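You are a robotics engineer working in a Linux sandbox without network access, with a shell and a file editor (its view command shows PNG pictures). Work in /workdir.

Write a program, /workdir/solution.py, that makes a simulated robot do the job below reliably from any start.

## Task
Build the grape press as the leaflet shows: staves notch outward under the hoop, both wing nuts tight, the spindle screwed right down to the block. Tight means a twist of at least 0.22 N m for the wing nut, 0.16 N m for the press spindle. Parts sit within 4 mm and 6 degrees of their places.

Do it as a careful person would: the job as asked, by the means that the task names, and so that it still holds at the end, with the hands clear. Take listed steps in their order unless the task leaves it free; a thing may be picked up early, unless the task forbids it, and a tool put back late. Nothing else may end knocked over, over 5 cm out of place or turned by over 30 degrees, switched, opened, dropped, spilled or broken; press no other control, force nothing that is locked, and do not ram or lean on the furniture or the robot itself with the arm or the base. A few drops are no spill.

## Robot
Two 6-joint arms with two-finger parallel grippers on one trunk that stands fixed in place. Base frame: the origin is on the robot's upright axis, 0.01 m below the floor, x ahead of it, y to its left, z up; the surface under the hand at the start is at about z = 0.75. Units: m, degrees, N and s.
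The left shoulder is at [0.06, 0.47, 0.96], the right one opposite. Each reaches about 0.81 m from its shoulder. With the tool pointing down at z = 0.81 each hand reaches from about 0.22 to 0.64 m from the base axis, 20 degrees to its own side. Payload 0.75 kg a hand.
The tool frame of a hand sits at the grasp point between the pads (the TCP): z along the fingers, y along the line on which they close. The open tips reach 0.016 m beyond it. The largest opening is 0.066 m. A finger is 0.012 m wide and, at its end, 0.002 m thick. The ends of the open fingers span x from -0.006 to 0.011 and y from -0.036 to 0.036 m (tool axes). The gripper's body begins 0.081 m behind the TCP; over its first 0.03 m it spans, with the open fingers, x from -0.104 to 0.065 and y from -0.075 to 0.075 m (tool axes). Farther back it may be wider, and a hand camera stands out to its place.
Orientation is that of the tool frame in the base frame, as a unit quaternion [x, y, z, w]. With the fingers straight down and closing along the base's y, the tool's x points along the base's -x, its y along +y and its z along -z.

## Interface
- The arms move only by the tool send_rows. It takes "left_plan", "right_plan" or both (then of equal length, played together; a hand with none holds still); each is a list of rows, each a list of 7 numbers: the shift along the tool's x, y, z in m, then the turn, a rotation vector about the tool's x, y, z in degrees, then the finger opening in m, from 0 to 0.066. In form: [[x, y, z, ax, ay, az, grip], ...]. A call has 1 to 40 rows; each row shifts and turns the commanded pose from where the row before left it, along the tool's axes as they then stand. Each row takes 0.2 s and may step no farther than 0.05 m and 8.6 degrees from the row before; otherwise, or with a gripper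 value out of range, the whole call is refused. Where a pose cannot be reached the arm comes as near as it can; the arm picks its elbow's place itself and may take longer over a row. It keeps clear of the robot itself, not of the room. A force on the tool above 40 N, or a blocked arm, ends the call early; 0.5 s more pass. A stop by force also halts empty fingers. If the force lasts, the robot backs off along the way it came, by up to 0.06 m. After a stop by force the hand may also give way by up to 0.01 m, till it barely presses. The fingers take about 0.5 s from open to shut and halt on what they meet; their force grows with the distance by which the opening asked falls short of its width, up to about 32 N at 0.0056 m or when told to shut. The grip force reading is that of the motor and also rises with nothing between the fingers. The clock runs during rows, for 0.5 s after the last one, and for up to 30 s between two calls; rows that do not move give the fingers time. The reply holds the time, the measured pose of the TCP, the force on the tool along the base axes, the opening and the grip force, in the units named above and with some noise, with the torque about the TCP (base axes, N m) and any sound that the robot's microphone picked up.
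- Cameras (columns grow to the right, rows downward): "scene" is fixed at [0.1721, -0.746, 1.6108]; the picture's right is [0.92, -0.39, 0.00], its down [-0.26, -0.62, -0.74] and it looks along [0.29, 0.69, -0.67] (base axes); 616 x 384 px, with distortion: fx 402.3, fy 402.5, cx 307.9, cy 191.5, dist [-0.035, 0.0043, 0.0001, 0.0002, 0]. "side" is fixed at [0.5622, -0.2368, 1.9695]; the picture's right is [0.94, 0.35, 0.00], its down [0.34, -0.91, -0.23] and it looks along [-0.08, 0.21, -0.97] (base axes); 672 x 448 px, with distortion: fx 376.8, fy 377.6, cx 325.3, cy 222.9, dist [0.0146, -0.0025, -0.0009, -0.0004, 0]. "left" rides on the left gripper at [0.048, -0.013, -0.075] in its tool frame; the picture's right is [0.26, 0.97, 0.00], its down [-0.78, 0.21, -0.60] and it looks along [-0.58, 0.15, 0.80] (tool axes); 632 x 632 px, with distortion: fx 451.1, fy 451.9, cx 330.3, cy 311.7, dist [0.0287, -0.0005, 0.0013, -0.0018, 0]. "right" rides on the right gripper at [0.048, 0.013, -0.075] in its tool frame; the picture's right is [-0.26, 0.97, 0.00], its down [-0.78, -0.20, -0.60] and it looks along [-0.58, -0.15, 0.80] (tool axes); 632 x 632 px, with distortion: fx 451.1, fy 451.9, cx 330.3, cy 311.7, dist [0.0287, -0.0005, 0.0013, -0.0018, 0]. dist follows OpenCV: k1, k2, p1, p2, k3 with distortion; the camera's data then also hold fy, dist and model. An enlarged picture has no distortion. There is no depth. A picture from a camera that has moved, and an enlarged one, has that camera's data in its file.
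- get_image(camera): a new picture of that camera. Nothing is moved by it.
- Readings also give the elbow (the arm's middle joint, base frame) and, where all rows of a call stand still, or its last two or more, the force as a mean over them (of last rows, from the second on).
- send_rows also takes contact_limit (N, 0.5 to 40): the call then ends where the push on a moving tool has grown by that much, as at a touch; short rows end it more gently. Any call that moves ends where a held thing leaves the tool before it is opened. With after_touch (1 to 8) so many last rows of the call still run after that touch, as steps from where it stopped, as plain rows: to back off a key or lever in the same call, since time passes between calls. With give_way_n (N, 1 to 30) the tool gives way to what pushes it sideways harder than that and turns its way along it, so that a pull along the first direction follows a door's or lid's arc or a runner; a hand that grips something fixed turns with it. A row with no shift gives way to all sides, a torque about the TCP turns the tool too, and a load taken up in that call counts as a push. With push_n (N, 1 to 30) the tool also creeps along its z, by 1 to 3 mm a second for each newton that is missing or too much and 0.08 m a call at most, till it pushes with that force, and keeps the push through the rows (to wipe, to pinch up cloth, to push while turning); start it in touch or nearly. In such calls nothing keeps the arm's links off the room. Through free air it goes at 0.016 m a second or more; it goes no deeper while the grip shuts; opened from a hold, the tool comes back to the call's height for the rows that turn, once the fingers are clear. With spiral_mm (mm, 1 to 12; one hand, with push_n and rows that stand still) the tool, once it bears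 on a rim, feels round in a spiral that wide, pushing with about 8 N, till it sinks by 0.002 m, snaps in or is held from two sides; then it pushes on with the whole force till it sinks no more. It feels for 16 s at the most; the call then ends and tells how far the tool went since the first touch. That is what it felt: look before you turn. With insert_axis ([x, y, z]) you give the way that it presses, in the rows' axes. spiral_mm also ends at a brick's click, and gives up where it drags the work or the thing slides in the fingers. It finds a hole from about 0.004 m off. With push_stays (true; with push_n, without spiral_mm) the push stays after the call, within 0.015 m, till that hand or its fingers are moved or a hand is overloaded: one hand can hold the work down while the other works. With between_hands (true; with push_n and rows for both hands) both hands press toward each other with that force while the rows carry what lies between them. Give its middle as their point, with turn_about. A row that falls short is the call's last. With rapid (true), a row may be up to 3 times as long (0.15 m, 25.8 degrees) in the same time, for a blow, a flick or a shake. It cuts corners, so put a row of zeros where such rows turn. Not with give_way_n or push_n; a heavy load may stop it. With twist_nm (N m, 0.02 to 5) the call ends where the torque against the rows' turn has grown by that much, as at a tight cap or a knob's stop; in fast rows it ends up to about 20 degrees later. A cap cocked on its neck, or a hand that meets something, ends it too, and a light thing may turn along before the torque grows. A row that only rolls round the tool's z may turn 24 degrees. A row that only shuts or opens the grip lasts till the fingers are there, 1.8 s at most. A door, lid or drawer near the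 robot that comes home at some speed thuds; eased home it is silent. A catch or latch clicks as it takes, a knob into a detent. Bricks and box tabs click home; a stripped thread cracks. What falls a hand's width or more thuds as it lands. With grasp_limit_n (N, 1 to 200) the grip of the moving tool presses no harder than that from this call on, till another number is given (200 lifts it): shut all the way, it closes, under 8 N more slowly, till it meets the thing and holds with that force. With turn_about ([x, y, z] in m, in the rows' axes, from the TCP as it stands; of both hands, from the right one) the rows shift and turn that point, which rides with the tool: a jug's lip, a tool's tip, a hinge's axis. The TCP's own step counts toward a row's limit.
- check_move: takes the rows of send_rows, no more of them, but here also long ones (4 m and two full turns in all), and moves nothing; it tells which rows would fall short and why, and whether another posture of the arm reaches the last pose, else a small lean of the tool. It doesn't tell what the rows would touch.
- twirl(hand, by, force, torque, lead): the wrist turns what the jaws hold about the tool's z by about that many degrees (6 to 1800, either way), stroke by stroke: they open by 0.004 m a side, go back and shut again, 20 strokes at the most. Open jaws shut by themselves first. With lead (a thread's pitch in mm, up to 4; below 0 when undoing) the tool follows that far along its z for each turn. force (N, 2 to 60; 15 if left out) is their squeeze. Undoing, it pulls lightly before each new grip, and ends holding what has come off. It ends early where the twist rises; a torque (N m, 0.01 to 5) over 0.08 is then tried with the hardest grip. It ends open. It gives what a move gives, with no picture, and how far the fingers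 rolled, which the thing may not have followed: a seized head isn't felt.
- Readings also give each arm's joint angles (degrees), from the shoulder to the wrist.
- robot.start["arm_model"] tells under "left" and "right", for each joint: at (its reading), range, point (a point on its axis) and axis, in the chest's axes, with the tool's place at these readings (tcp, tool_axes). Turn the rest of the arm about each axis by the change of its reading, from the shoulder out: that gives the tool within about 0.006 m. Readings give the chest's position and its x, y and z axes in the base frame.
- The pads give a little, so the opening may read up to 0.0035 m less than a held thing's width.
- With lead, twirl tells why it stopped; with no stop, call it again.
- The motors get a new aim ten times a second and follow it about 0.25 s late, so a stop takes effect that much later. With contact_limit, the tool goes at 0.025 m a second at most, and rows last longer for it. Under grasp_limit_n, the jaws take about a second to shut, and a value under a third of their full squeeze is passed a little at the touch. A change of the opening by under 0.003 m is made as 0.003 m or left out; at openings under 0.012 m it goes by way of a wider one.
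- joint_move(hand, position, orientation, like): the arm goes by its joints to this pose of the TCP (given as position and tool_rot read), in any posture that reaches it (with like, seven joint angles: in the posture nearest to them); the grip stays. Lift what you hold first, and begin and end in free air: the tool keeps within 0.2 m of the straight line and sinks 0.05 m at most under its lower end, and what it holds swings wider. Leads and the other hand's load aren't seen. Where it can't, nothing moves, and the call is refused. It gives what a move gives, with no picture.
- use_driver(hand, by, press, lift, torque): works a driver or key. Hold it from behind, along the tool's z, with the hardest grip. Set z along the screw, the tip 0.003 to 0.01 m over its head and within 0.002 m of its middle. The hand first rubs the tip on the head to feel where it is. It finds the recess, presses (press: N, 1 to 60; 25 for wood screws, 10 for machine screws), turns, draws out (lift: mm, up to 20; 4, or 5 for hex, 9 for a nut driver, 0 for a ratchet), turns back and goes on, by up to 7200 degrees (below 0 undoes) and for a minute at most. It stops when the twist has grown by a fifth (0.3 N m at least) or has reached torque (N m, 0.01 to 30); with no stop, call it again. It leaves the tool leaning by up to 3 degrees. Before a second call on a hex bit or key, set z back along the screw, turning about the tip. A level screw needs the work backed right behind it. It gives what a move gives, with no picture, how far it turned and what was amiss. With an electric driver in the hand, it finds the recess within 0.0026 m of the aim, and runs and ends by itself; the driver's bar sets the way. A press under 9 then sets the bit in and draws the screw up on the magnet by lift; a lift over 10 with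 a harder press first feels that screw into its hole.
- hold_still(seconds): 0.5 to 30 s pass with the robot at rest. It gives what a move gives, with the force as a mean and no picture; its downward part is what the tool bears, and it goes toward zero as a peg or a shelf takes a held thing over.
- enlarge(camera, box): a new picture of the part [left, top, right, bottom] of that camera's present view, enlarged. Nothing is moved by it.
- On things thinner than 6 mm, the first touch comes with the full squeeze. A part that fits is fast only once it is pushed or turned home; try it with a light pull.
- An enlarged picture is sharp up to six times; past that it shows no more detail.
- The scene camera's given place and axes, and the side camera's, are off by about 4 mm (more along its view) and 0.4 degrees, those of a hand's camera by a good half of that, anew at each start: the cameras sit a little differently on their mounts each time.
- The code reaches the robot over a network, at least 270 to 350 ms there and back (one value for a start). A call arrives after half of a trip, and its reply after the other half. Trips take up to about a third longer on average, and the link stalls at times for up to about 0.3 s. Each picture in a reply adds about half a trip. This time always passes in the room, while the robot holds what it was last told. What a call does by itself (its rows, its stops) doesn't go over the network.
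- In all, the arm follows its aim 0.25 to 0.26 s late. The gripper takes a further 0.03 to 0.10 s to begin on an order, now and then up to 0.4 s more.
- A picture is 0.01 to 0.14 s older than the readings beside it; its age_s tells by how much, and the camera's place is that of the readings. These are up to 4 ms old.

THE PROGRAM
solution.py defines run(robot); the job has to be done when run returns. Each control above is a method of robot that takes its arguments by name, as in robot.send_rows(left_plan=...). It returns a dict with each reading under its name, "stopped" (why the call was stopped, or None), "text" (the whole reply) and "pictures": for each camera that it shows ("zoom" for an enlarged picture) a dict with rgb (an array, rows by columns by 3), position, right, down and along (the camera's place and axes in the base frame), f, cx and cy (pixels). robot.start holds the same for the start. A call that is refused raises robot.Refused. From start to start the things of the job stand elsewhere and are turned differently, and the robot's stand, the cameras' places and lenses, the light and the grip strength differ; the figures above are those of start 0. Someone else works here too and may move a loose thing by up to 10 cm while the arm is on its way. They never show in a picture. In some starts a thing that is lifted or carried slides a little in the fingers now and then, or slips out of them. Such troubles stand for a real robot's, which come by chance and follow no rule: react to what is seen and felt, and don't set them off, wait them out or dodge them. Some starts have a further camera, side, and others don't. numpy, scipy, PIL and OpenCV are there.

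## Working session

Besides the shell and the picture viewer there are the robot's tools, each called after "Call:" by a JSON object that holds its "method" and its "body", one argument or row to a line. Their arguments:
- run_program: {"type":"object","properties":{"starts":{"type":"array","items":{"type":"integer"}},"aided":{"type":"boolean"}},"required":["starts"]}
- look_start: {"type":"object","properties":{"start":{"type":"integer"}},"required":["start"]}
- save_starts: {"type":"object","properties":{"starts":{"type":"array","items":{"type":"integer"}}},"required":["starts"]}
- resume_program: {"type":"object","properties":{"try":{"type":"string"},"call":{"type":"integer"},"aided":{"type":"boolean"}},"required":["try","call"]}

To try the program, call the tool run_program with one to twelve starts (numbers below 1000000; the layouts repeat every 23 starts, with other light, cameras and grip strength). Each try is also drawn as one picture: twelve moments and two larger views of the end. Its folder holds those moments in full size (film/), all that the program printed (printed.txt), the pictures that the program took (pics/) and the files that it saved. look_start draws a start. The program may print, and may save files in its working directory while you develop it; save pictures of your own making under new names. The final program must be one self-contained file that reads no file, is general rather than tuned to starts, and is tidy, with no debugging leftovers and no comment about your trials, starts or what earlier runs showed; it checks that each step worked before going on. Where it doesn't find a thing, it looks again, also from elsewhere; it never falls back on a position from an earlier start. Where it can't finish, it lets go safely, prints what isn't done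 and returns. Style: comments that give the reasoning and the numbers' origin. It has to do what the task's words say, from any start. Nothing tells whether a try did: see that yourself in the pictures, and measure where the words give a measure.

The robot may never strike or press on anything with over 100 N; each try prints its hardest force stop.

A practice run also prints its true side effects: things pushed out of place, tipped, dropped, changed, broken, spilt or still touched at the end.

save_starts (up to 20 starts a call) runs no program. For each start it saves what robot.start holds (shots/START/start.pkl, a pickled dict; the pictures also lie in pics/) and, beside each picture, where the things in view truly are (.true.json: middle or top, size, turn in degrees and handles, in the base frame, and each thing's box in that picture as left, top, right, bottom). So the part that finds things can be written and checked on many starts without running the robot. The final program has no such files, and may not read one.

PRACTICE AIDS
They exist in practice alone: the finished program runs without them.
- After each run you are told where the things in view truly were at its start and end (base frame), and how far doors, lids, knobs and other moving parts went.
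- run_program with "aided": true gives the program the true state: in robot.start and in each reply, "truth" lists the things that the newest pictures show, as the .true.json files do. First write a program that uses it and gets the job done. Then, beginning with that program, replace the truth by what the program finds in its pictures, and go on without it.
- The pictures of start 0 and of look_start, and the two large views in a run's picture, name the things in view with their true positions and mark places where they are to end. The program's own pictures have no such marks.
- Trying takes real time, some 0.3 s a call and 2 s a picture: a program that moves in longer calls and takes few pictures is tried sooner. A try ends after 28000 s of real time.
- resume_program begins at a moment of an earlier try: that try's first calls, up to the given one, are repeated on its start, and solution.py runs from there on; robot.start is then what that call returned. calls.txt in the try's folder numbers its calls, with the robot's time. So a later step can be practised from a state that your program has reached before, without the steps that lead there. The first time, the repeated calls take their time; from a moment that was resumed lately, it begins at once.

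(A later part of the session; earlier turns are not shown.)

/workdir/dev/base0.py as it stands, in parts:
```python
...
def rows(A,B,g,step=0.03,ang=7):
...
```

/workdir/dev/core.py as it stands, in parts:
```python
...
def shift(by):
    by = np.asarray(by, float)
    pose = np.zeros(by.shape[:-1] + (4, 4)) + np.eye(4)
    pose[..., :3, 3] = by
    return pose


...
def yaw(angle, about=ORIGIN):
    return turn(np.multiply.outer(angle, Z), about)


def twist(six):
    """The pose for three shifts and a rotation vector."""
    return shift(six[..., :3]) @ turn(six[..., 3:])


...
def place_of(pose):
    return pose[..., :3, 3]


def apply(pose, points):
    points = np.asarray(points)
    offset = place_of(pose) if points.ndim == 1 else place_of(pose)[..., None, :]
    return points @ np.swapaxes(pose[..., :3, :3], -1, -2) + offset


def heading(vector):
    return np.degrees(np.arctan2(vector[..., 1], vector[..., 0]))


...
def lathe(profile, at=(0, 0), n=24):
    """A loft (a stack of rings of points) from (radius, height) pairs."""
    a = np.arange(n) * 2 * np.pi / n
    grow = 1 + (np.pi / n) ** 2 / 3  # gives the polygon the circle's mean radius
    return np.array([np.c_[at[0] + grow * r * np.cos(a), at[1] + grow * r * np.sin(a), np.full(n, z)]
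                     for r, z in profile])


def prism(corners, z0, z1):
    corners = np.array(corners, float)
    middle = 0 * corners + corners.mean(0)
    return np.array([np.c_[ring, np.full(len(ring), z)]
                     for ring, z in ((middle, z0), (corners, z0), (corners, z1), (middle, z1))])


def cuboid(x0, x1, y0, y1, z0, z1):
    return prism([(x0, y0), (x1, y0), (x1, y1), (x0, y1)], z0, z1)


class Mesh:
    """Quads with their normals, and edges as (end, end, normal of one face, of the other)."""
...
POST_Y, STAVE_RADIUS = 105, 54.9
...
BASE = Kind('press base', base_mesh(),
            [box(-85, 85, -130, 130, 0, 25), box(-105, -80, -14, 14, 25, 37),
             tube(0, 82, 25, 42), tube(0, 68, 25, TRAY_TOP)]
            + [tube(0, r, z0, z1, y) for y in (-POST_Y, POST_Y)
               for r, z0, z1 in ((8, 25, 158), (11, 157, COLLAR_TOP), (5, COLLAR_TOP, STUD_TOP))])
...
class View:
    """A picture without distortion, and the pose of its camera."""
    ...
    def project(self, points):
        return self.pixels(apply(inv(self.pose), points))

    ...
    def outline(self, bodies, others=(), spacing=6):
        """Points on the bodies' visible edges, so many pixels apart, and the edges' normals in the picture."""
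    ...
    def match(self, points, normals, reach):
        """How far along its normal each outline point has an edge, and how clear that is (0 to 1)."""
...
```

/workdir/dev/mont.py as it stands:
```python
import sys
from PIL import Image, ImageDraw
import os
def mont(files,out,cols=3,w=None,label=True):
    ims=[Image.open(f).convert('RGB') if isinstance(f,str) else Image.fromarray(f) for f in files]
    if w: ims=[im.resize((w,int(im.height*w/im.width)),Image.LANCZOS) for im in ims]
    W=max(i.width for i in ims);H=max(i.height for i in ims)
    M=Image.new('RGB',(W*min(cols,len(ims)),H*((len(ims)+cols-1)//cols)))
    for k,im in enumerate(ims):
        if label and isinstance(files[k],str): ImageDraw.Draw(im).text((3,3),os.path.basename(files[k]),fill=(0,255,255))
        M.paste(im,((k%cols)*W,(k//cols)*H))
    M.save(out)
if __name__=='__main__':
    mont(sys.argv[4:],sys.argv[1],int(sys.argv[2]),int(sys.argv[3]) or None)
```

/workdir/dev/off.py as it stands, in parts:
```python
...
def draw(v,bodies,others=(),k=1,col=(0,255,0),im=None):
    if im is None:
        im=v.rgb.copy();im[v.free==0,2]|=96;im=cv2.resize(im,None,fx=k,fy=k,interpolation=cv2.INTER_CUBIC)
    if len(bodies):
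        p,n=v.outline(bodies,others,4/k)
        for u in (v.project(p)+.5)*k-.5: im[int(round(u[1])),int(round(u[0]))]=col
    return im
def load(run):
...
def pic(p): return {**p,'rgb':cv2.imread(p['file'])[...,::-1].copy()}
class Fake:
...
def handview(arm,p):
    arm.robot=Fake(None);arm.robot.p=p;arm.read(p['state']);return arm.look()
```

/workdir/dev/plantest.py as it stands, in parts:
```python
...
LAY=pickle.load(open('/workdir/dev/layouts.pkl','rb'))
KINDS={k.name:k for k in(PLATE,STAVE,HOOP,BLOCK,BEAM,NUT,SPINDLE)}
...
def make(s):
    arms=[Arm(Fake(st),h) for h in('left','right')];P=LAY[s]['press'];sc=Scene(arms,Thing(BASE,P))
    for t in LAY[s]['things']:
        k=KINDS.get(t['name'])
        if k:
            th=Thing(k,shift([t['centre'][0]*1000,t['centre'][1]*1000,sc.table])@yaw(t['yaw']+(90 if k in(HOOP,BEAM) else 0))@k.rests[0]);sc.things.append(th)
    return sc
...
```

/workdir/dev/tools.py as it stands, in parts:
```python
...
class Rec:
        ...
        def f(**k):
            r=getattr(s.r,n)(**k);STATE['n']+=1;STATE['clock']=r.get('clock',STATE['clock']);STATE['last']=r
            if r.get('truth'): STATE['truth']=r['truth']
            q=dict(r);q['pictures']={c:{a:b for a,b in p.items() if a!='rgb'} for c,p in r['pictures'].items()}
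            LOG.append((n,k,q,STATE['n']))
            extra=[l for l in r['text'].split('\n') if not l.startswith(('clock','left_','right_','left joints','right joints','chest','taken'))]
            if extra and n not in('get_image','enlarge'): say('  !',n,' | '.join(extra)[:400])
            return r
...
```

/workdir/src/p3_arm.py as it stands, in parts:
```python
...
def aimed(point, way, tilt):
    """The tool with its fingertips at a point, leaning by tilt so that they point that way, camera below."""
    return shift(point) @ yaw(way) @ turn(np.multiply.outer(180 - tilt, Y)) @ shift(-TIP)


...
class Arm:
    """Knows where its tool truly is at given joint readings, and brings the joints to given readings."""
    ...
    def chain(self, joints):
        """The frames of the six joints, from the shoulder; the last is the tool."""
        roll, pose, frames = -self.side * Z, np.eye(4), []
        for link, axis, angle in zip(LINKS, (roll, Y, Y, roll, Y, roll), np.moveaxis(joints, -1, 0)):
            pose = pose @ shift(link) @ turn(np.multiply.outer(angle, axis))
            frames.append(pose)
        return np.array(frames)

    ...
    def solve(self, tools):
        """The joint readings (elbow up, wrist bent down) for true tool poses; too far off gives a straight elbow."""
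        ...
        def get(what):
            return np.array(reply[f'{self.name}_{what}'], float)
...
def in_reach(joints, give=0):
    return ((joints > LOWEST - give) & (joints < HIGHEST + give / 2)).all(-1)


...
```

```bash
cd /workdir && cat > /tmp/c.py <<'E'
import sys;sys.path.insert(0,'/workdir/dev');sys.path.insert(0,'/tmp')
from plantest import *
def fopp(a,j):
    F=a.chain(j);p=place_of(F[5]);s=place_of(F[1]);e=place_of(F[2]);ax=F[1][...,:3,1]
    J=np.stack([np.cross(Z,p),np.cross(ax,p-s),np.cross(ax,p-e)],-2)/1000
    return norm(np.linalg.solve(J,np.broadcast_to(np.array([0,4,-3.])[:,None],J.shape[:-1]+(1,)))[...,0],axis=-1)
if __name__=='__main__':
  a=Arm(Fake(st),'left')
  for j,f in(([9.7,54.2,60.5,19.5,41.8,0],'stop'),([48.6,48.6,50.4,-3.8,39.2,16],33),([48.7,51.1,46.5,-3.6,43.7,16],31.6),([54.85,41.45,61.33,-7.79,43.2,21],28),([0,53.4,59.9,45,65,75],25),([16.6,18.8,118.8,-64,30,108],15.4)): print(f,fopp(a,np.array(j,float)))
  for s in sorted(LAY):
    if s>39: continue
    P=LAY[s]['press'];o=[]
    for nm,y,z in(('L',105,203),('R',-105,203),('Sp',0,260),('Sp',0,223)):
        p=apply(P,np.array([0,y,z]));best=[]
        for h in('left','right'):
            a=Arm(Fake(st),h);w=heading(p-a.shoulder)+np.arange(-180,180,5)
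            for t in range(0,81,5):
                j=a.solve(aimed(p,w,np.full(len(w),t)));ok=in_reach(j)&(j[:,2]>42)
                run=0;br=(0,0)
                for i,k in enumerate(ok):
                    run=run+1 if k else 0;br=max(br,(run,i))
                if br[0]: best.append((5*br[0]-5,t,h[0],int(norm((p-a.shoulder)[:2])),int(fopp(a,j[br[1]-br[0]+1:br[1]+1]).max()),int(j[br[1]-br[0]+1:br[1]+1,4].min())))
        o.append(f'{nm} {max(best) if best else None}')
    print(s,place_of(P).round(),*o)
E
OMP_NUM_THREADS=1 python3 /tmp/c.py
```

```text
stop 29.071101330871755
33 33.18588808959208
31.6 34.41458650815708
28 28.346951507385896
25 29.497943844706757
15.4 23.361251333963466
0 [509.  56. 750.] L (170, 45, 'l', 549, 33, 19) R (130, 50, 'r', 611, 35, 16) Sp (120, 55, 'l', 610, 35, 17) Sp (130, 55, 'l', 610, 36, 11)
1 [528. -29. 749.] L (130, 50, 'l', 610, 35, 16) R (150, 50, 'r', 577, 34, 13) Sp (110, 60, 'r', 642, 39, 11) Sp (110, 55, 'r', 642, 37, 14)
2 [ 548. -132.  734.] L (100, 55, 'r', 666, 38, 12) R (330, 5, 'r', 530, 28, 80) Sp (140, 55, 'r', 593, 37, 13) Sp (140, 50, 'r', 593, 34, 15)
3 [485. -96. 734.] L (120, 50, 'l', 632, 36, 16) R (330, 10, 'r', 496, 26, 67) Sp (150, 50, 'r', 566, 34, 19) Sp (160, 50, 'r', 566, 35, 12)
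4 [487.  -7. 732.] L (160, 45, 'l', 571, 34, 18) R (180, 10, 'r', 552, 30, 74) Sp (110, 55, 'r', 629, 34, 16) Sp (120, 50, 'r', 629, 37, 19)
5 [489.  99. 750.] L (330, 10, 'l', 496, 27, 70) R (110, 55, 'r', 639, 35, 11) Sp (150, 55, 'l', 567, 36, 13) Sp (160, 50, 'l', 567, 36, 15)
6 [531.   3. 744.] L (140, 50, 'l', 604, 37, 14) R (150, 50, 'r', 588, 36, 13) Sp (100, 60, 'l', 663, 41, 13) Sp (100, 55, 'l', 663, 39, 16)
7 [535.   8. 733.] L (140, 50, 'l', 594, 33, 12) R (140, 50, 'r', 603, 36, 13) Sp (100, 60, 'l', 662, 39, 11) Sp (100, 55, 'l', 662, 38, 14)
8 [515. -91. 740.] L (110, 50, 'l', 642, 36, 18) R (330, 5, 'r', 532, 29, 81) Sp (140, 55, 'r', 592, 38, 14) Sp (140, 50, 'r', 592, 34, 16)
9 [507.  -9. 732.] L (150, 45, 'l', 577, 32, 18) R (150, 45, 'r', 577, 32, 18) Sp (110, 55, 'r', 642, 38, 17) Sp (110, 55, 'r', 642, 35, 11)
10 [505.  34. 735.] L (160, 45, 'l', 562, 32, 17) R (150, 50, 'r', 590, 36, 12) Sp (120, 55, 'l', 622, 37, 16) Sp (120, 50, 'l', 622, 35, 18)
11 [565. -28. 730.] L (120, 50, 'l', 634, 37, 16) R (130, 50, 'r', 612, 34, 13) Sp (90, 60, 'r', 670, 37, 12) Sp (90, 55, 'r', 670, 36, 15)
12 [ 527. -104.  730.] L (100, 55, 'r', 663, 37, 11) R (330, 5, 'r', 533, 29, 80) Sp (140, 55, 'r', 593, 37, 12) Sp (140, 50, 'r', 593, 34, 14)
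13 [495. -27. 748.] L (150, 50, 'l', 580, 34, 13) R (170, 50, 'r', 557, 36, 11) Sp (120, 55, 'r', 621, 38, 18) Sp (120, 55, 'r', 621, 35, 12)
14 [515. -50. 745.] L (120, 50, 'l', 621, 34, 17) R (180, 30, 'r', 547, 32, 42) Sp (120, 55, 'r', 619, 37, 17) Sp (130, 55, 'r', 619, 39, 11)
15 [562. -32. 745.] L (110, 50, 'l', 642, 36, 19) R (140, 50, 'r', 600, 36, 14) Sp (90, 60, 'r', 666, 36, 14) Sp (90, 55, 'r', 666, 35, 17)
16 [487. -66. 739.] L (130, 50, 'l', 606, 33, 14) R (330, 5, 'r', 521, 27, 79) Sp (140, 55, 'r', 587, 36, 13) Sp (140, 50, 'r', 587, 33, 15)
17 [535.  35. 745.] L (150, 50, 'l', 586, 36, 13) R (130, 50, 'r', 614, 36, 16) Sp (110, 60, 'l', 644, 39, 11) Sp (110, 55, 'l', 644, 37, 14)
18 [ 551. -140.  736.] L (110, 50, 'r', 647, 37, 19) R (190, 5, 'r', 549, 30, 84) Sp (140, 55, 'r', 591, 37, 13) Sp (140, 50, 'r', 591, 34, 15)
19 [556. -60. 743.] L (110, 55, 'l', 647, 37, 11) R (150, 50, 'r', 589, 37, 13) Sp (110, 60, 'r', 643, 39, 11) Sp (110, 55, 'r', 643, 37, 13)
20 [622. -21. 741.] L (90, 55, 'l', 672, 36, 14) R (100, 55, 'r', 669, 40, 14) Sp (60, 65, 'r', 719, 39, 12) Sp (60, 60, 'r', 719, 39, 16)
21 [516. -29. 748.] L (140, 50, 'l', 600, 36, 15) R (160, 50, 'r', 568, 35, 12) Sp (110, 55, 'r', 634, 37, 19) Sp (120, 55, 'r', 634, 39, 13)
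22 [511.  -4. 743.] L (150, 50, 'l', 589, 37, 13) R (160, 50, 'r', 570, 35, 11) Sp (110, 60, 'r', 648, 41, 11) Sp (110, 55, 'r', 648, 38, 14)
23 [559. -19. 733.] L (120, 50, 'l', 634, 37, 16) R (140, 50, 'r', 603, 36, 13) Sp (90, 60, 'r', 672, 38, 13) Sp (90, 55, 'r', 672, 37, 16)
24 [533. -25. 739.] L (130, 50, 'l', 611, 35, 14) R (150, 50, 'r', 584, 35, 12) Sp (110, 60, 'r', 649, 41, 11) Sp (110, 55, 'r', 649, 38, 13)
25 [516.  69. 744.] L (170, 45, 'l', 554, 33, 18) R (120, 50, 'r', 621, 34, 16) Sp (130, 55, 'l', 606, 38, 16) Sp (130, 50, 'l', 606, 35, 18)
26 [683.  37. 744.] L (80, 55, 'l', 687, 37, 17) R (30, 65, 'r', 759, 43, 13) Sp (30, 70, 'l', 758, 43, 12) Sp (30, 65, 'l', 758, 43, 16)
27 [502.   8. 738.] L (160, 45, 'l', 571, 34, 19) R (160, 50, 'r', 574, 36, 11) Sp (110, 55, 'l', 639, 38, 18) Sp (110, 55, 'r', 650, 39, 13)
28 [490.  97. 739.] L (330, 10, 'l', 496, 26, 68) R (110, 50, 'r', 639, 35, 18) Sp (150, 55, 'l', 568, 35, 11) Sp (160, 50, 'l', 568, 36, 14)
29 [537.   4. 737.] L (130, 50, 'l', 608, 34, 14) R (140, 50, 'r', 593, 33, 12) Sp (90, 60, 'r', 672, 38, 13) Sp (90, 55, 'r', 672, 37, 16)
30 [597. -51. 746.] L (90, 55, 'l', 679, 39, 16) R (120, 50, 'r', 622, 34, 17) Sp (80, 60, 'r', 680, 37, 16) Sp (80, 55, 'r', 680, 36, 19)
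31 [522. -77. 737.] L (110, 50, 'l', 636, 34, 17) R (330, 0, 'r', 547, 30, 92) Sp (130, 55, 'r', 606, 37, 14) Sp (130, 50, 'r', 606, 34, 17)
32 [522. -12. 740.] L (140, 50, 'l', 592, 33, 13) R (150, 50, 'r', 586, 35, 12) Sp (100, 60, 'r', 650, 36, 11) Sp (110, 55, 'r', 650, 39, 14)
33 [494.  47. 741.] L (330, 0, 'l', 545, 30, 92) R (140, 50, 'r', 591, 33, 13) Sp (130, 55, 'l', 605, 37, 15) Sp (130, 50, 'l', 605, 34, 17)
34 [574. -28. 741.] L (110, 50, 'l', 642, 36, 18) R (120, 50, 'r', 620, 33, 16) Sp (90, 60, 'r', 677, 40, 15) Sp (90, 55, 'r', 677, 39, 18)
35 [537. -83. 739.] L (110, 55, 'l', 655, 39, 11) R (170, 45, 'r', 552, 33, 17) Sp (120, 55, 'r', 613, 35, 15) Sp (130, 50, 'r', 613, 37, 18)
36 [493. -25. 734.] L (150, 45, 'l', 577, 32, 19) R (170, 45, 'r', 556, 33, 17) Sp (120, 55, 'r', 620, 36, 15) Sp (120, 50, 'r', 620, 34, 18)
37 [506. -52. 733.] L (130, 50, 'l', 615, 35, 14) R (330, 0, 'r', 539, 28, 89) Sp (130, 55, 'r', 611, 38, 14) Sp (130, 50, 'r', 611, 35, 17)
38 [572. -52. 739.] L (100, 55, 'l', 663, 37, 12) R (140, 50, 'r', 597, 34, 13) Sp (100, 60, 'r', 661, 39, 12) Sp (100, 55, 'r', 661, 38, 15)
39 [507. -68. 731.] L (120, 50, 'l', 622, 33, 14) R (330, 5, 'r', 537, 29, 80) Sp (130, 55, 'r', 601, 35, 13) Sp (140, 50, 'r', 601, 36, 15)
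```

```bash
cd /workdir && cat > /tmp/c2.py <<'E'
import sys;sys.path.insert(0,'/workdir/dev')
from plantest import *
for s in sorted(LAY):
    T=LAY[s]['things'];b=[t for t in T if 'base' in t['name']]
    far={}
    for t in T:
        if t['name'] in KINDS:
            c=np.array(t['centre'][:2])*1000;d=min(norm(c-[60,470]),norm(c-[60,-470]));k=t['name'].split()[-1];far[k]=max(far.get(k,0),int(d))
    print(s,s%23,place_of(LAY[s]['press']).round(),round(heading(LAY[s]['press'][:3,0])),b[0]['centre'] if b else '',{k:v for k,v in far.items() if v>680},'' if os.path.exists(f'/workdir/shots/{s}/pics/000_side.png') else 'NOSIDE')
print({t['name'] for t in LAY[26]['things']})
E
OMP_NUM_THREADS=1 python3 /tmp/c2.py; ls shots/26/pics; python3 dev/mont.py /tmp/m.png 2 900 shots/26/pics/*side.png shots/26/pics/*scene.png shots/20/pics/*side.png shots/20/pics/*scene.png
```

```text
0 0 [509.  56. 750.] -3  {'stave': 686} 
1 1 [528. -29. 749.] 1  {} 
2 2 [ 548. -132.  734.] -6  {'hoop': 746, 'beam': 706} 
3 3 [485. -96. 734.] -4  {'hoop': 708} 
4 4 [487.  -7. 732.] -4  {} 
5 5 [489.  99. 750.] 6  {'beam': 688} 
6 6 [531.   3. 744.] -7  {'hoop': 703} 
7 7 [535.   8. 733.] 0  {'stave': 721} 
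8 8 [515. -91. 740.] 1  {} 
9 9 [507.  -9. 732.] 4  {'beam': 712} 
10 10 [505.  34. 735.] -5  {'hoop': 684} 
11 11 [565. -28. 730.] 4  {'beam': 714} 
12 12 [ 527. -104.  730.] -1  {'hoop': 697} 
13 13 [495. -27. 748.] 4  {'block': 683} 
14 14 [515. -50. 745.] -4  {'stave': 712, 'hoop': 698} 
15 15 [562. -32. 745.] -2  {'hoop': 683, 'beam': 704} 
16 16 [487. -66. 739.] 0  {} 
17 17 [535.  35. 745.] -5  {'hoop': 700} 
18 18 [ 551. -140.  736.] 5  {'hoop': 748} 
19 19 [556. -60. 743.] 4  {'beam': 700} 
20 20 [622. -21. 741.] 7  {'stave': 749, 'hoop': 709, 'block': 760, 'beam': 745} 
21 21 [516. -29. 748.] 2  {'plate': 684} 
22 22 [511.  -4. 743.] -5  {'stave': 696} 
23 0 [559. -19. 733.] -3  {'stave': 733, 'hoop': 700} 
24 1 [533. -25. 739.] 1  {} 
25 2 [516.  69. 744.] -7  {'block': 688, 'beam': 718} 
26 3 [683.  37. 744.] 11  {'hoop': 793} 
27 4 [502.   8. 738.] -2  {} 
28 5 [490.  97. 739.] 6  {'beam': 688} 
29 6 [537.   4. 737.] -7  {'hoop': 703} 
30 7 [597. -51. 746.] 0  {'stave': 789, 'hoop': 729} 
31 8 [522. -77. 737.] 2  {} 
32 9 [522. -12. 740.] 3  {'beam': 712} 
33 10 [494.  47. 741.] -5  {'hoop': 684} 
34 11 [574. -28. 741.] 4  {'beam': 714} 
35 12 [537. -83. 739.] -1  {'hoop': 697} 
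36 13 [493. -25. 734.] 4  {'block': 683} 
37 14 [506. -52. 733.] -4  {'stave': 712, 'hoop': 698} 
38 15 [572. -52. 739.] -2  {'hoop': 683, 'beam': 704} 
39 16 [507. -68. 731.] 0  {} 
100 8 [507. -91. 739.] 1  {} 
207 0 [510.  47. 748.] -3  {'stave': 686} 
333 11 [560. -23. 732.] 3  {'beam': 714} 
512 6 [541.   4. 749.] -7  {'hoop': 703} 
777 18 [550. -48. 744.] 6  {'hoop': 695} 
1000 11 [554. -37. 736.] 4  {'beam': 714} 
1501 6 [538.   2. 744.] -7  {'hoop': 703} 
2048 1 [532. -24. 737.] 1  {} 
5003 12 [535. -76. 750.] 0  {'hoop': 697} 
9999 17 [536.  27. 745.] -5  {'hoop': 700} 
12345 17 [532.  28. 737.] -5  {'hoop': 700} 
50000 21 [512. -66. 732.] 1  {'hoop': 690} 
77777 14 [524. -42. 736.] -3  {'stave': 712, 'hoop': 697} 
100000 19 [553. -58. 741.] 4  {'beam': 700} 
250001 14 [519. -45. 742.] -4  {'stave': 712, 'hoop': 697} 
400003 10 [503.  35. 741.] -6  {'hoop': 684} 
500000 3 [ 488. -108.  738.] -4  {'hoop': 708} 
654321 17 [542.  62. 731.] -5  {'hoop': 700} 
900001 11 [564. -35. 731.] 3  {'beam': 714} 
999999 5 [488.  97. 746.] 6  {'beam': 688} 
{'press spindle', 'wing nut', 'iron hoop', 'copper coil', 'pressing plate', 'pressing block', 'oak stave', 'press beam'}
000_left.json
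000_left.png
000_left.true.json
000_right.json
000_right.png
000_right.true.json
000_scene.json
000_scene.png
000_scene.true.json
000_side.json
000_side.png
000_side.true.json
```

View /tmp/m.png

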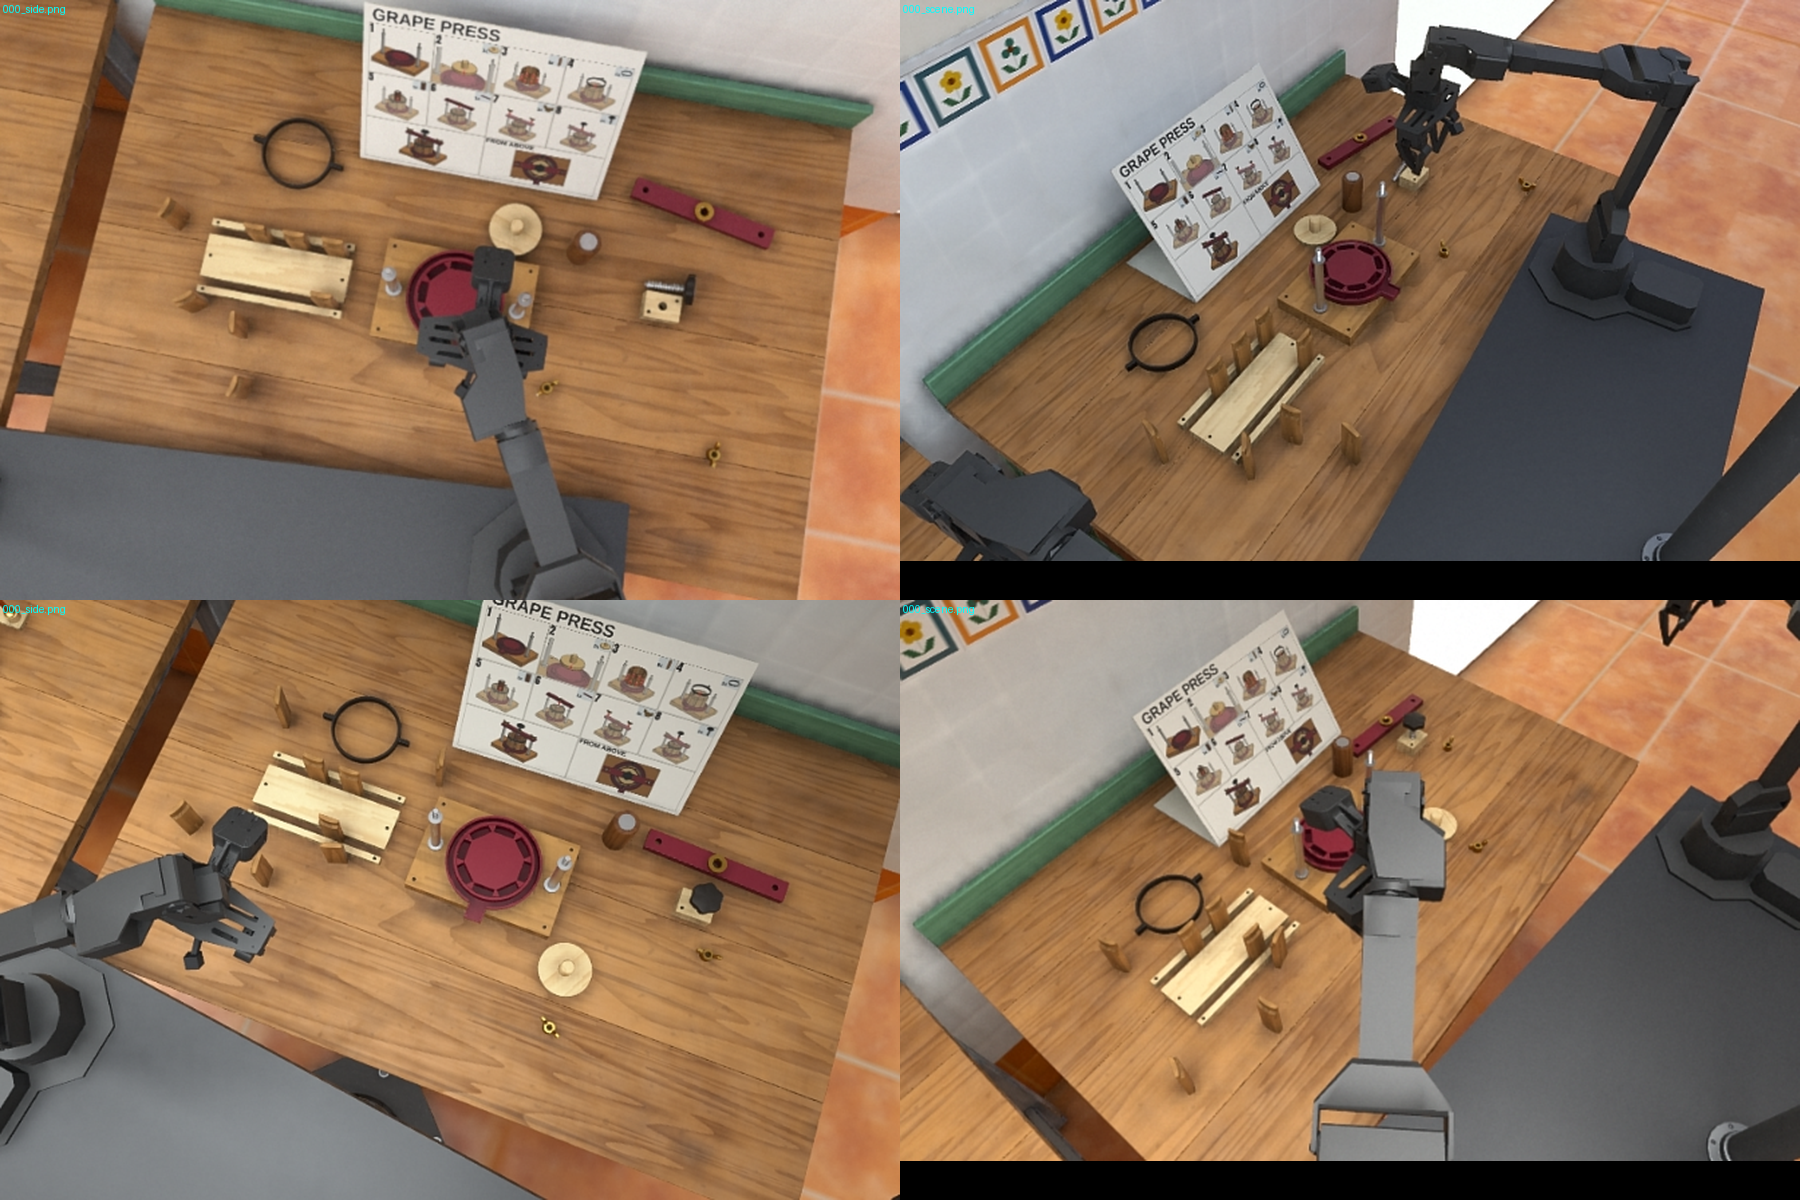

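```bash
cd /workdir && cat >> dev/off.py <<'E'
class Run:
    "views of a run with the calibration of one of its checkpoints"
    def __init__(s,run,ck=None):
        s.L,s.P=load(run);cks=sorted(glob.glob(f'/workdir/runs/{run}/ck_*.pkl'),key=lambda f:int(f.split('_')[-1][:-4]))
        s.ck=pickle.load(open(cks[-1] if ck is None else f'/workdir/runs/{ck}.pkl' if isinstance(ck,str) else f'/workdir/runs/{run}/ck_{ck}.pkl','rb'))
        st=pickle.load(open('/workdir/shots/0/start.pkl','rb'));s.arms={h:Arm(Fake(st),h) for h in('left','right')}
        for a,x in zip(s.arms.values(),s.ck['arms']): a.faults=x['faults'];a.mount=x['mount'];a.sightings=x['sightings']
        s.base=s.ck['things'][0]['pose'];s.truth=s.L[0][2].get('truth')
    def view(s,call):
        p=[p for p in s.P if p['call']==call][0]
        if p['cam'] in s.arms and not p['zoom']: return handview(s.arms[p['cam']],p)
        v=View(pic(p));v.pose=s.ck['job']['fixes'][p['cam']]@v.pose;return v
def show(ims,cols=3,w=640,out='/tmp/m.png'):
    ims=[cv2.resize(i,(w,int(i.shape[0]*w/i.shape[1])),interpolation=cv2.INTER_AREA) if i.shape[1]!=w else i for i in ims];rows=[]
    for k in range(0,len(ims),cols):
        r=ims[k:k+cols];h=max(i.shape[0] for i in r);row=np.zeros((h,w*cols,3),np.uint8)
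        for j,i in enumerate(r): row[:i.shape[0],j*w:j*w+w]=i
        rows.append(row)
    cv2.imwrite(out,np.vstack(rows)[...,::-1])
def fitparams(make,p,views,reaches=(8,5,3,2,2),sd=None):
    "make(p,k) -> (bodies,others) for view k; Gauss-Newton on edges, by finite differences of nearest edge"
    p=np.array(p,float);p0=p.copy();sd=np.full(len(p),20.) if sd is None else np.array(sd,float)
    def ends(b): return np.concatenate([m.edges[:,:2]@q[:3,:3].T+q[:3,3] for m,q in b])
    for reach in reaches:
        Js=[];os_=[];cs=[]
        for k,v in enumerate(views):
            b,o=make(p,k);pts,n=v.outline(b,o,5)
            if not len(pts): continue
            off,c=v.match(pts,n,reach);E=ends(b);d=E[:,1]-E[:,0]
            t=np.clip(((pts[:,None]-E[:,0])*d).sum(2)/((d*d).sum(1)+1e-9),0,1);e=norm(E[:,0]+t[...,None]*d-pts[:,None],axis=2).argmin(1);t=t[np.arange(len(e)),e][:,None]
            J=[]
            for i in range(len(p)):
                E2=ends(make(p+np.eye(len(p))[i]*.05,k)[0]);J.append(((v.project(E2[e,0]*(1-t)+E2[e,1]*t)-v.project(E[e,0]*(1-t)+E[e,1]*t))*n).sum(1)/.05)
            Js.append(np.array(J).T);os_.append(off);cs.append(c)
        J,off,c=map(np.concatenate,(Js,os_,cs));s=np.zeros(len(p))
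        for _ in range(6):
            m=off-J@s;W=J.T*c/(1+(4*m/reach)**2);s=np.linalg.solve(W@J+np.diag(1/sd**2),W@off-(p-p0)/sd**2)
        p=p+s
    print('sup',np.mean(c*(abs(m)<1)).round(2),'p',p,'sd',np.sqrt(np.diag(inv(W@J+np.diag(1/sd**2)))));return p
E
cat > /tmp/d.py <<'E'
import sys;sys.path.insert(0,'/workdir/dev')
from off import *
R=Run('012_start0');print([(p['call'],p['cam'][:2]) for p in R.P if p['call']<25])
S=Run('012_start13')
show([draw(R.view(40),[(BASE.mesh,R.base)]),R.view(156).rgb,R.view(367).rgb,R.view(12).rgb,R.view(23).rgb,R.view(21).rgb])
E
rm -f /tmp/m.png; OMP_NUM_THREADS=1 python3 /tmp/d.py
```

```text
[(5, 'si'), (6, 'sc'), (7, 'si'), (8, 'sc'), (9, 'si'), (10, 'si'), (11, 'si'), (12, 'si'), (13, 'si'), (14, 'si'), (15, 'si'), (16, 'si'), (17, 'sc'), (18, 'sc'), (19, 'sc'), (20, 'sc'), (21, 'sc'), (22, 'sc'), (23, 'sc'), (24, 'sc')]
```

View /tmp/m.png

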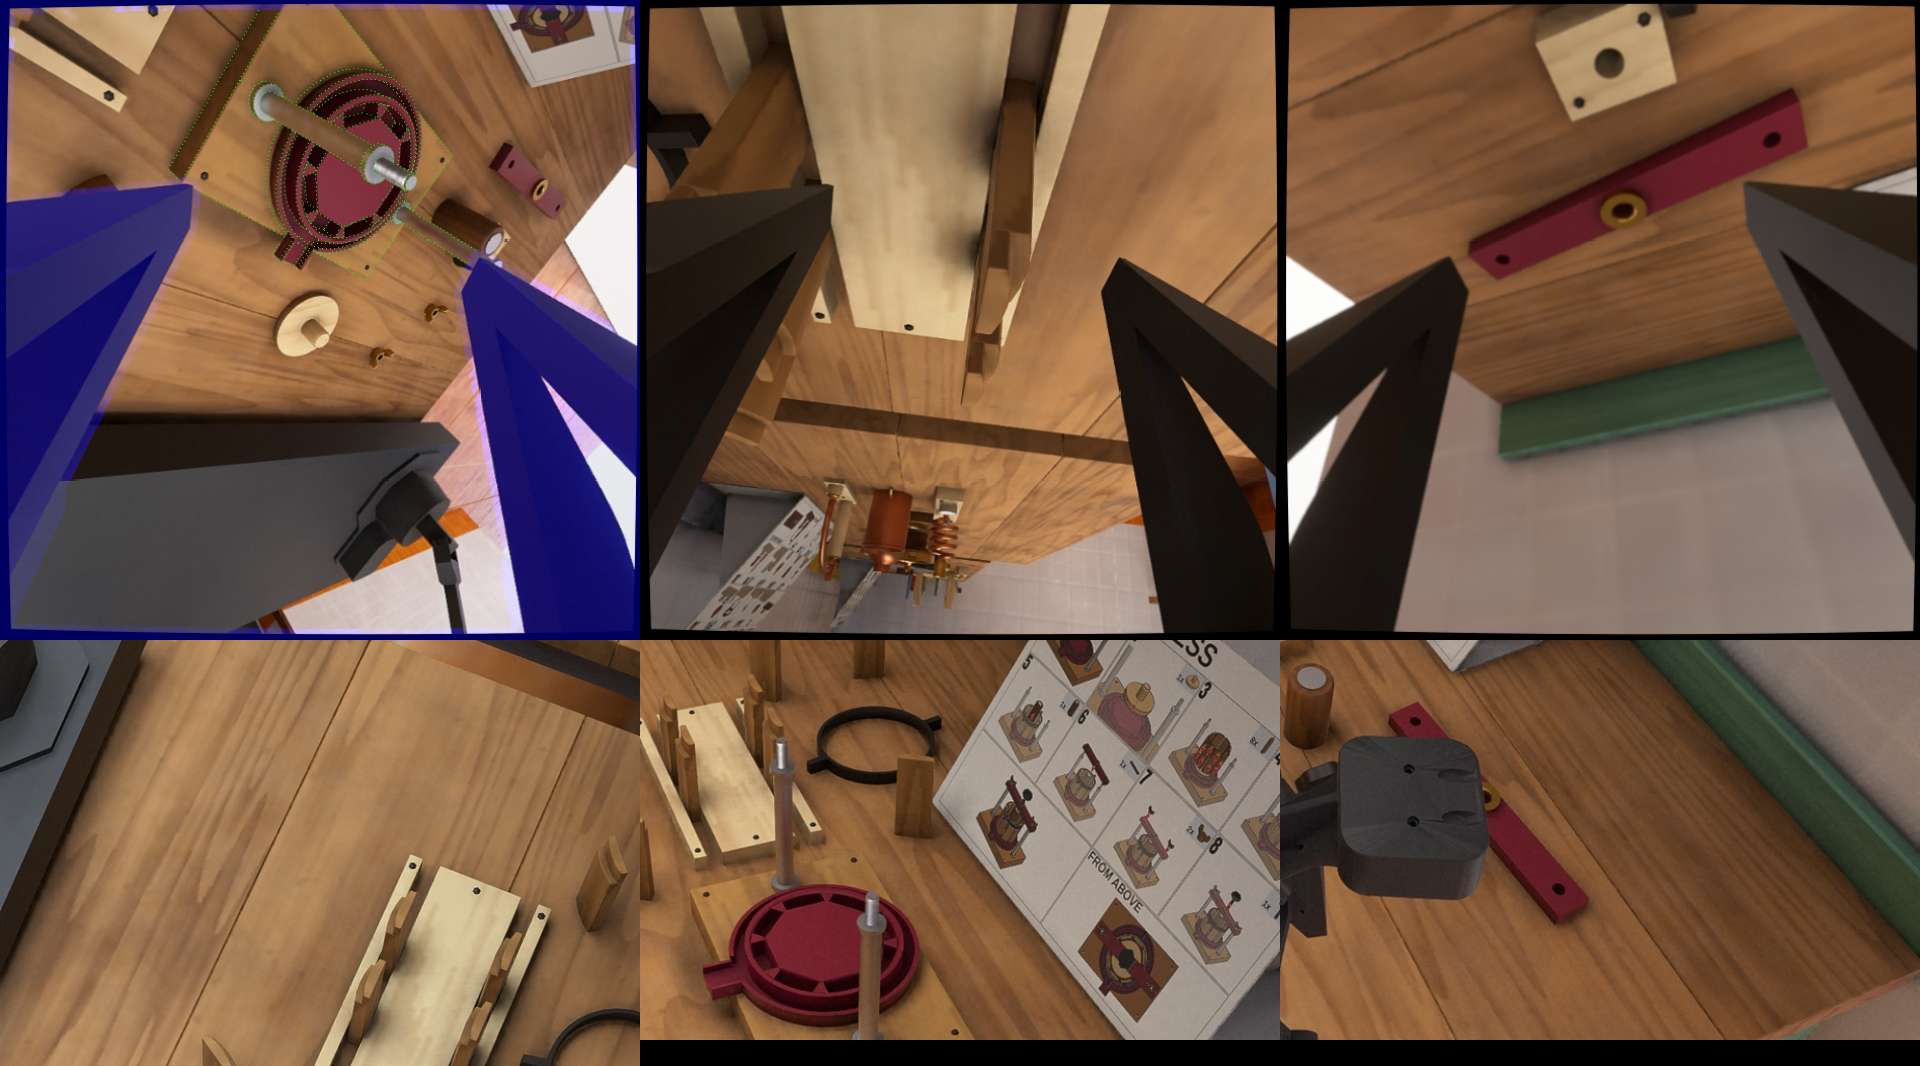

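```bash
cd /workdir && cat > /tmp/d.py <<'E'
import sys;sys.path.insert(0,'/workdir/dev')
from off import *
import functools
@functools.lru_cache(100)
def bm(bot,top,bx,by,rim,floor,tt,R1,R2,R3,R4,oc,col0,col1,stud,rs,foot):
    lofts = [cuboid(-bx, bx, -by, by, bot, top), cuboid(-104.7, -80, -11, 11, top, floor),
             lathe([(0, top), (R1, top), (R1, rim), (R2, rim), (R2, floor), (R3, floor),(R3, tt), (R4, tt), (R4, floor), (0, floor)], n=48)]
    corners = yaw(22.5 + 45 * np.arange(8))
    lofts.append(prism(apply(corners, oc * X)[:, :2], floor, 50))
    wedge = prism([(50.4, -1.46), (61.9, -6.33), (61.9, 6.33), (50.4, 1.46)], floor, tt)
    lofts += [wedge @ corner[:3, :3].T for corner in corners]
    for side in (-1, 1):
        lofts.append(lathe([(0, top), (13, top), (13, foot), (8, foot), (8, col0), (11.1, col0),(11.1, col1), (rs, col1), (rs, stud - 1),(3.85, stud), (0, stud)], (0, side * POST_Y)))
        lofts.append(cuboid(-104.7, -80, side * 12.5 - 1.5, side * 12.5 + 1.5, top, 37))
    return Mesh(lofts)
for run in('012_start0','012_start13'):
    R=Run(run);V=[R.view(p['call']) for p in R.P if 25<p['call']<62][::2]
    p0=[-3,25,85,130,42,32,50,82,77.7,68,62.2,51,157.4,161.3,188.4,4.85,32];n=len(p0)
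    make=lambda p,k:([(bm(*p[:n]),R.base@twist(p[n+6*k:n+6*k+6]))],[])
    import io,contextlib
    with contextlib.redirect_stdout(io.StringIO()): p=fitparams(make,p0+[0]*6*len(V),V,(5,3,2,2),[3]*n+[.5,.5,.5,.1,.1,.1]*len(V))
    print(dict(zip('bot,top,bx,by,rim,floor,tt,R1,R2,R3,R4,oc,col0,col1,stud,rs,foot'.split(','),p[:n].round(2).tolist())))
E
time OMP_NUM_THREADS=1 python3 /tmp/d.py; python3 - <<'E'
import json
for t in json.load(open('/workdir/shots/20/pics/000_side.true.json'))['things'] if isinstance(json.load(open('/workdir/shots/20/pics/000_side.true.json')),dict) else json.load(open('/workdir/shots/20/pics/000_side.true.json')):
    if 'stave' not in t['name']: print(t)
E
```

```text
{'bot': -2.68, 'top': 25.24, 'bx': 84.94, 'by': 129.92, 'rim': 41.79, 'floor': 31.91, 'tt': 49.27, 'R1': 81.85, 'R2': 77.46, 'R3': 67.77, 'R4': 61.94, 'oc': 51.46, 'col0': 157.62, 'col1': 161.43, 'stud': 188.49, 'rs': 4.64, 'foot': 32.13}
{'bot': -2.99, 'top': 25.14, 'bx': 84.9, 'by': 129.88, 'rim': 41.65, 'floor': 31.97, 'tt': 49.2, 'R1': 81.89, 'R2': 77.45, 'R3': 67.91, 'R4': 62.05, 'oc': 51.43, 'col0': 157.37, 'col1': 161.26, 'stud': 188.42, 'rs': 4.73, 'foot': 31.98}
{'name': 'iron hoop', 'centre': [0.746, 0.29, 0.748], 'size': [0.125, 0.166, 0.014], 'yaw': 7.0, 'tilt': 0, 'foot_top_z': [0.741, 0.755], 'box': [241, 72, 306, 122]}
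{'name': 'pressing plate', 'centre': [0.515, -0.215, 0.761], 'size': [0.09, 0.09, 0.041], 'yaw': 155.0, 'tilt': 0, 'foot_top_z': [0.741, 0.782], 'box': [401, 256, 442, 297]}
{'name': 'pressing block', 'centre': [0.769, -0.195, 0.783], 'size': [0.046, 0.046, 0.085], 'yaw': -24.0, 'tilt': 0, 'foot_top_z': [0.741, 0.826], 'box': [449, 157, 478, 187]}
{'name': 'press beam', 'centre': [0.799, -0.369, 0.752], 'size': [0.25, 0.036, 0.022], 'yaw': 94.0, 'tilt': 0, 'foot_top_z': [0.741, 0.763], 'box': [480, 171, 589, 227]}
{'name': 'wing nut', 'centre': [0.417, -0.232, 0.752], 'size': [0.042, 0.021, 0.023], 'yaw': 66.0, 'tilt': 0, 'foot_top_z': [0.741, 0.764], 'box': [403, 311, 418, 327]}
{'name': 'wing nut', 'centre': [0.648, -0.417, 0.752], 'size': [0.042, 0.021, 0.023], 'yaw': 99.0, 'tilt': 0, 'foot_top_z': [0.741, 0.764], 'box': [520, 260, 539, 270]}
{'name': 'press spindle', 'centre': [0.713, -0.364, 0.782], 'size': [0.052, 0.052, 0.083], 'yaw': 97.0, 'tilt': 0, 'foot_top_z': [0.741, 0.824], 'box': [515, 211, 540, 235]}
real	0m12.392s
user	0m10.815s
sys	0m1.735s
```

```bash
cd /workdir && cat > /tmp/d.py <<'E'
import sys;sys.path.insert(0,'/workdir/dev')
from off import *
R=Run('012_start0');S=Run('012_start13')
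def at(R,x,y,a=0,z=0): return shift([x,y,R.base[2,3]-4+z])@yaw(a)
ims=[]
# plate
pm=lambda p:Mesh([lathe([(0,p[0]),(p[1],p[0]),(p[1],p[2]),(p[3],p[2]),(p[3],p[4]),(p[5],p[6]),(0,p[6])],n=36)])
V=[R.view(64),R.view(74),S.view(63),S.view(71),R.view(110),S.view(93)]
mk=lambda p,k:([(pm(p),[at(R,*p[7:9]),at(R,*p[9:11]),at(S,*p[11:13]),at(S,*p[13:15]),at(R,*p[15:17],0,54),at(S,*p[17:19],0,54)][k])],[])
p=fitparams(mk,[0.5,45,12,12,39,10,41,326.4,-60.7,326.4,-60.2,396.3,-213.2,395.3,-211.2,502.9,49,491,-23.2],V);ims+=[draw(V[k],*mk(p,k)) for k in(1,)]
# block
bm=lambda p:Mesh([lathe([(0,p[0]),(p[1],p[0]),(p[1],p[2]),(p[3],p[4]),(p[5],p[4]),(p[5],p[6]),(0,p[6])],n=32)])
V=[R.view(293),R.view(306),S.view(241),S.view(244)]
mk=lambda p,k:([(bm(p),[at(R,*p[7:9]),at(S,*p[9:11])][k//2])],[])
p=fitparams(mk,[0.5,22.8,78,20,83,14,85,535,-181,637.7,-111.5],V,(14,8,5,3,2,2));ims+=[draw(V[k],*mk(p,k)) for k in(0,1,3)]
# stave
def sm(p):
    def section(apex,edge):
        return [(-7,p[0]),(-7,-p[0])]+[(apex-(apex-edge)*u*u,u*p[0]) for u in np.linspace(-1,1,9)]
    return Mesh([np.concatenate([prism(section(p[1],p[2]),p[5],p[6])[:3],prism(section(p[3],p[4]),p[6],p[7])[1:]])])
V=[R.view(112),R.view(115),S.view(141),S.view(146),S.view(178),S.view(183),R.view(156),R.view(166),S.view(96),S.view(100)]
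mk=lambda p,k:([(sm(p),at([R,S,S,R,S][k//2],*p[8+k//2*3:11+k//2*3]))],[])
p=fitparams(mk,[17.1,6.6,4.1,1,-1.7,0,81,95,378,224.8,56.5,304,383,119,418,315,-176,463.4,324.5,178,519.5,428.5,31],V,(10,6,4,3,2,2));ims+=[draw(V[k],*mk(p,k)) for k in(3,5)]
show(ims)
E
rm -f /tmp/m.png; time OMP_NUM_THREADS=1 python3 /tmp/d.py
```

```text
sup 0.89 p [   1.62   45.46   11.59   12.05   37.71   10.12   40.84  326.11  -62.26  327.54  -60.63  395.24 -211.98  396.23 -212.56  503.88   48.9   492.08  -23.13] sd [0.15 0.07 0.13 0.03 0.16 0.03 0.09 0.04 0.16 0.15 0.02 0.06 0.14 0.11 0.08 0.16 0.03 0.16 0.03]
sup 0.74 p [  -0.33   22.8    80.19   21.13   83.24   14.15   85.28  534.41 -180.15  637.85 -111.13] sd [0.1  0.02 0.28 0.05 0.03 0.05 0.03 0.03 0.1  0.05 0.04]
sup 0.72 p [  17.18    7.06    4.38    1.19   -1.51    1.65   81.21   95.06  378.33  225.23   56.34  305.02  382.31  118.83  418.66  313.31 -175.57  463.23  327.47  176.6   520.67  429.96   28.44] sd [0.03 0.06 0.04 0.06 0.06 0.21 0.1  0.08 0.08 0.13 0.24 0.1  0.12 0.2  0.06 0.17 0.16 0.03 0.16 0.1  0.13 0.12 0.23]
real	0m2.682s
user	0m2.609s
sys	0m0.160s
```

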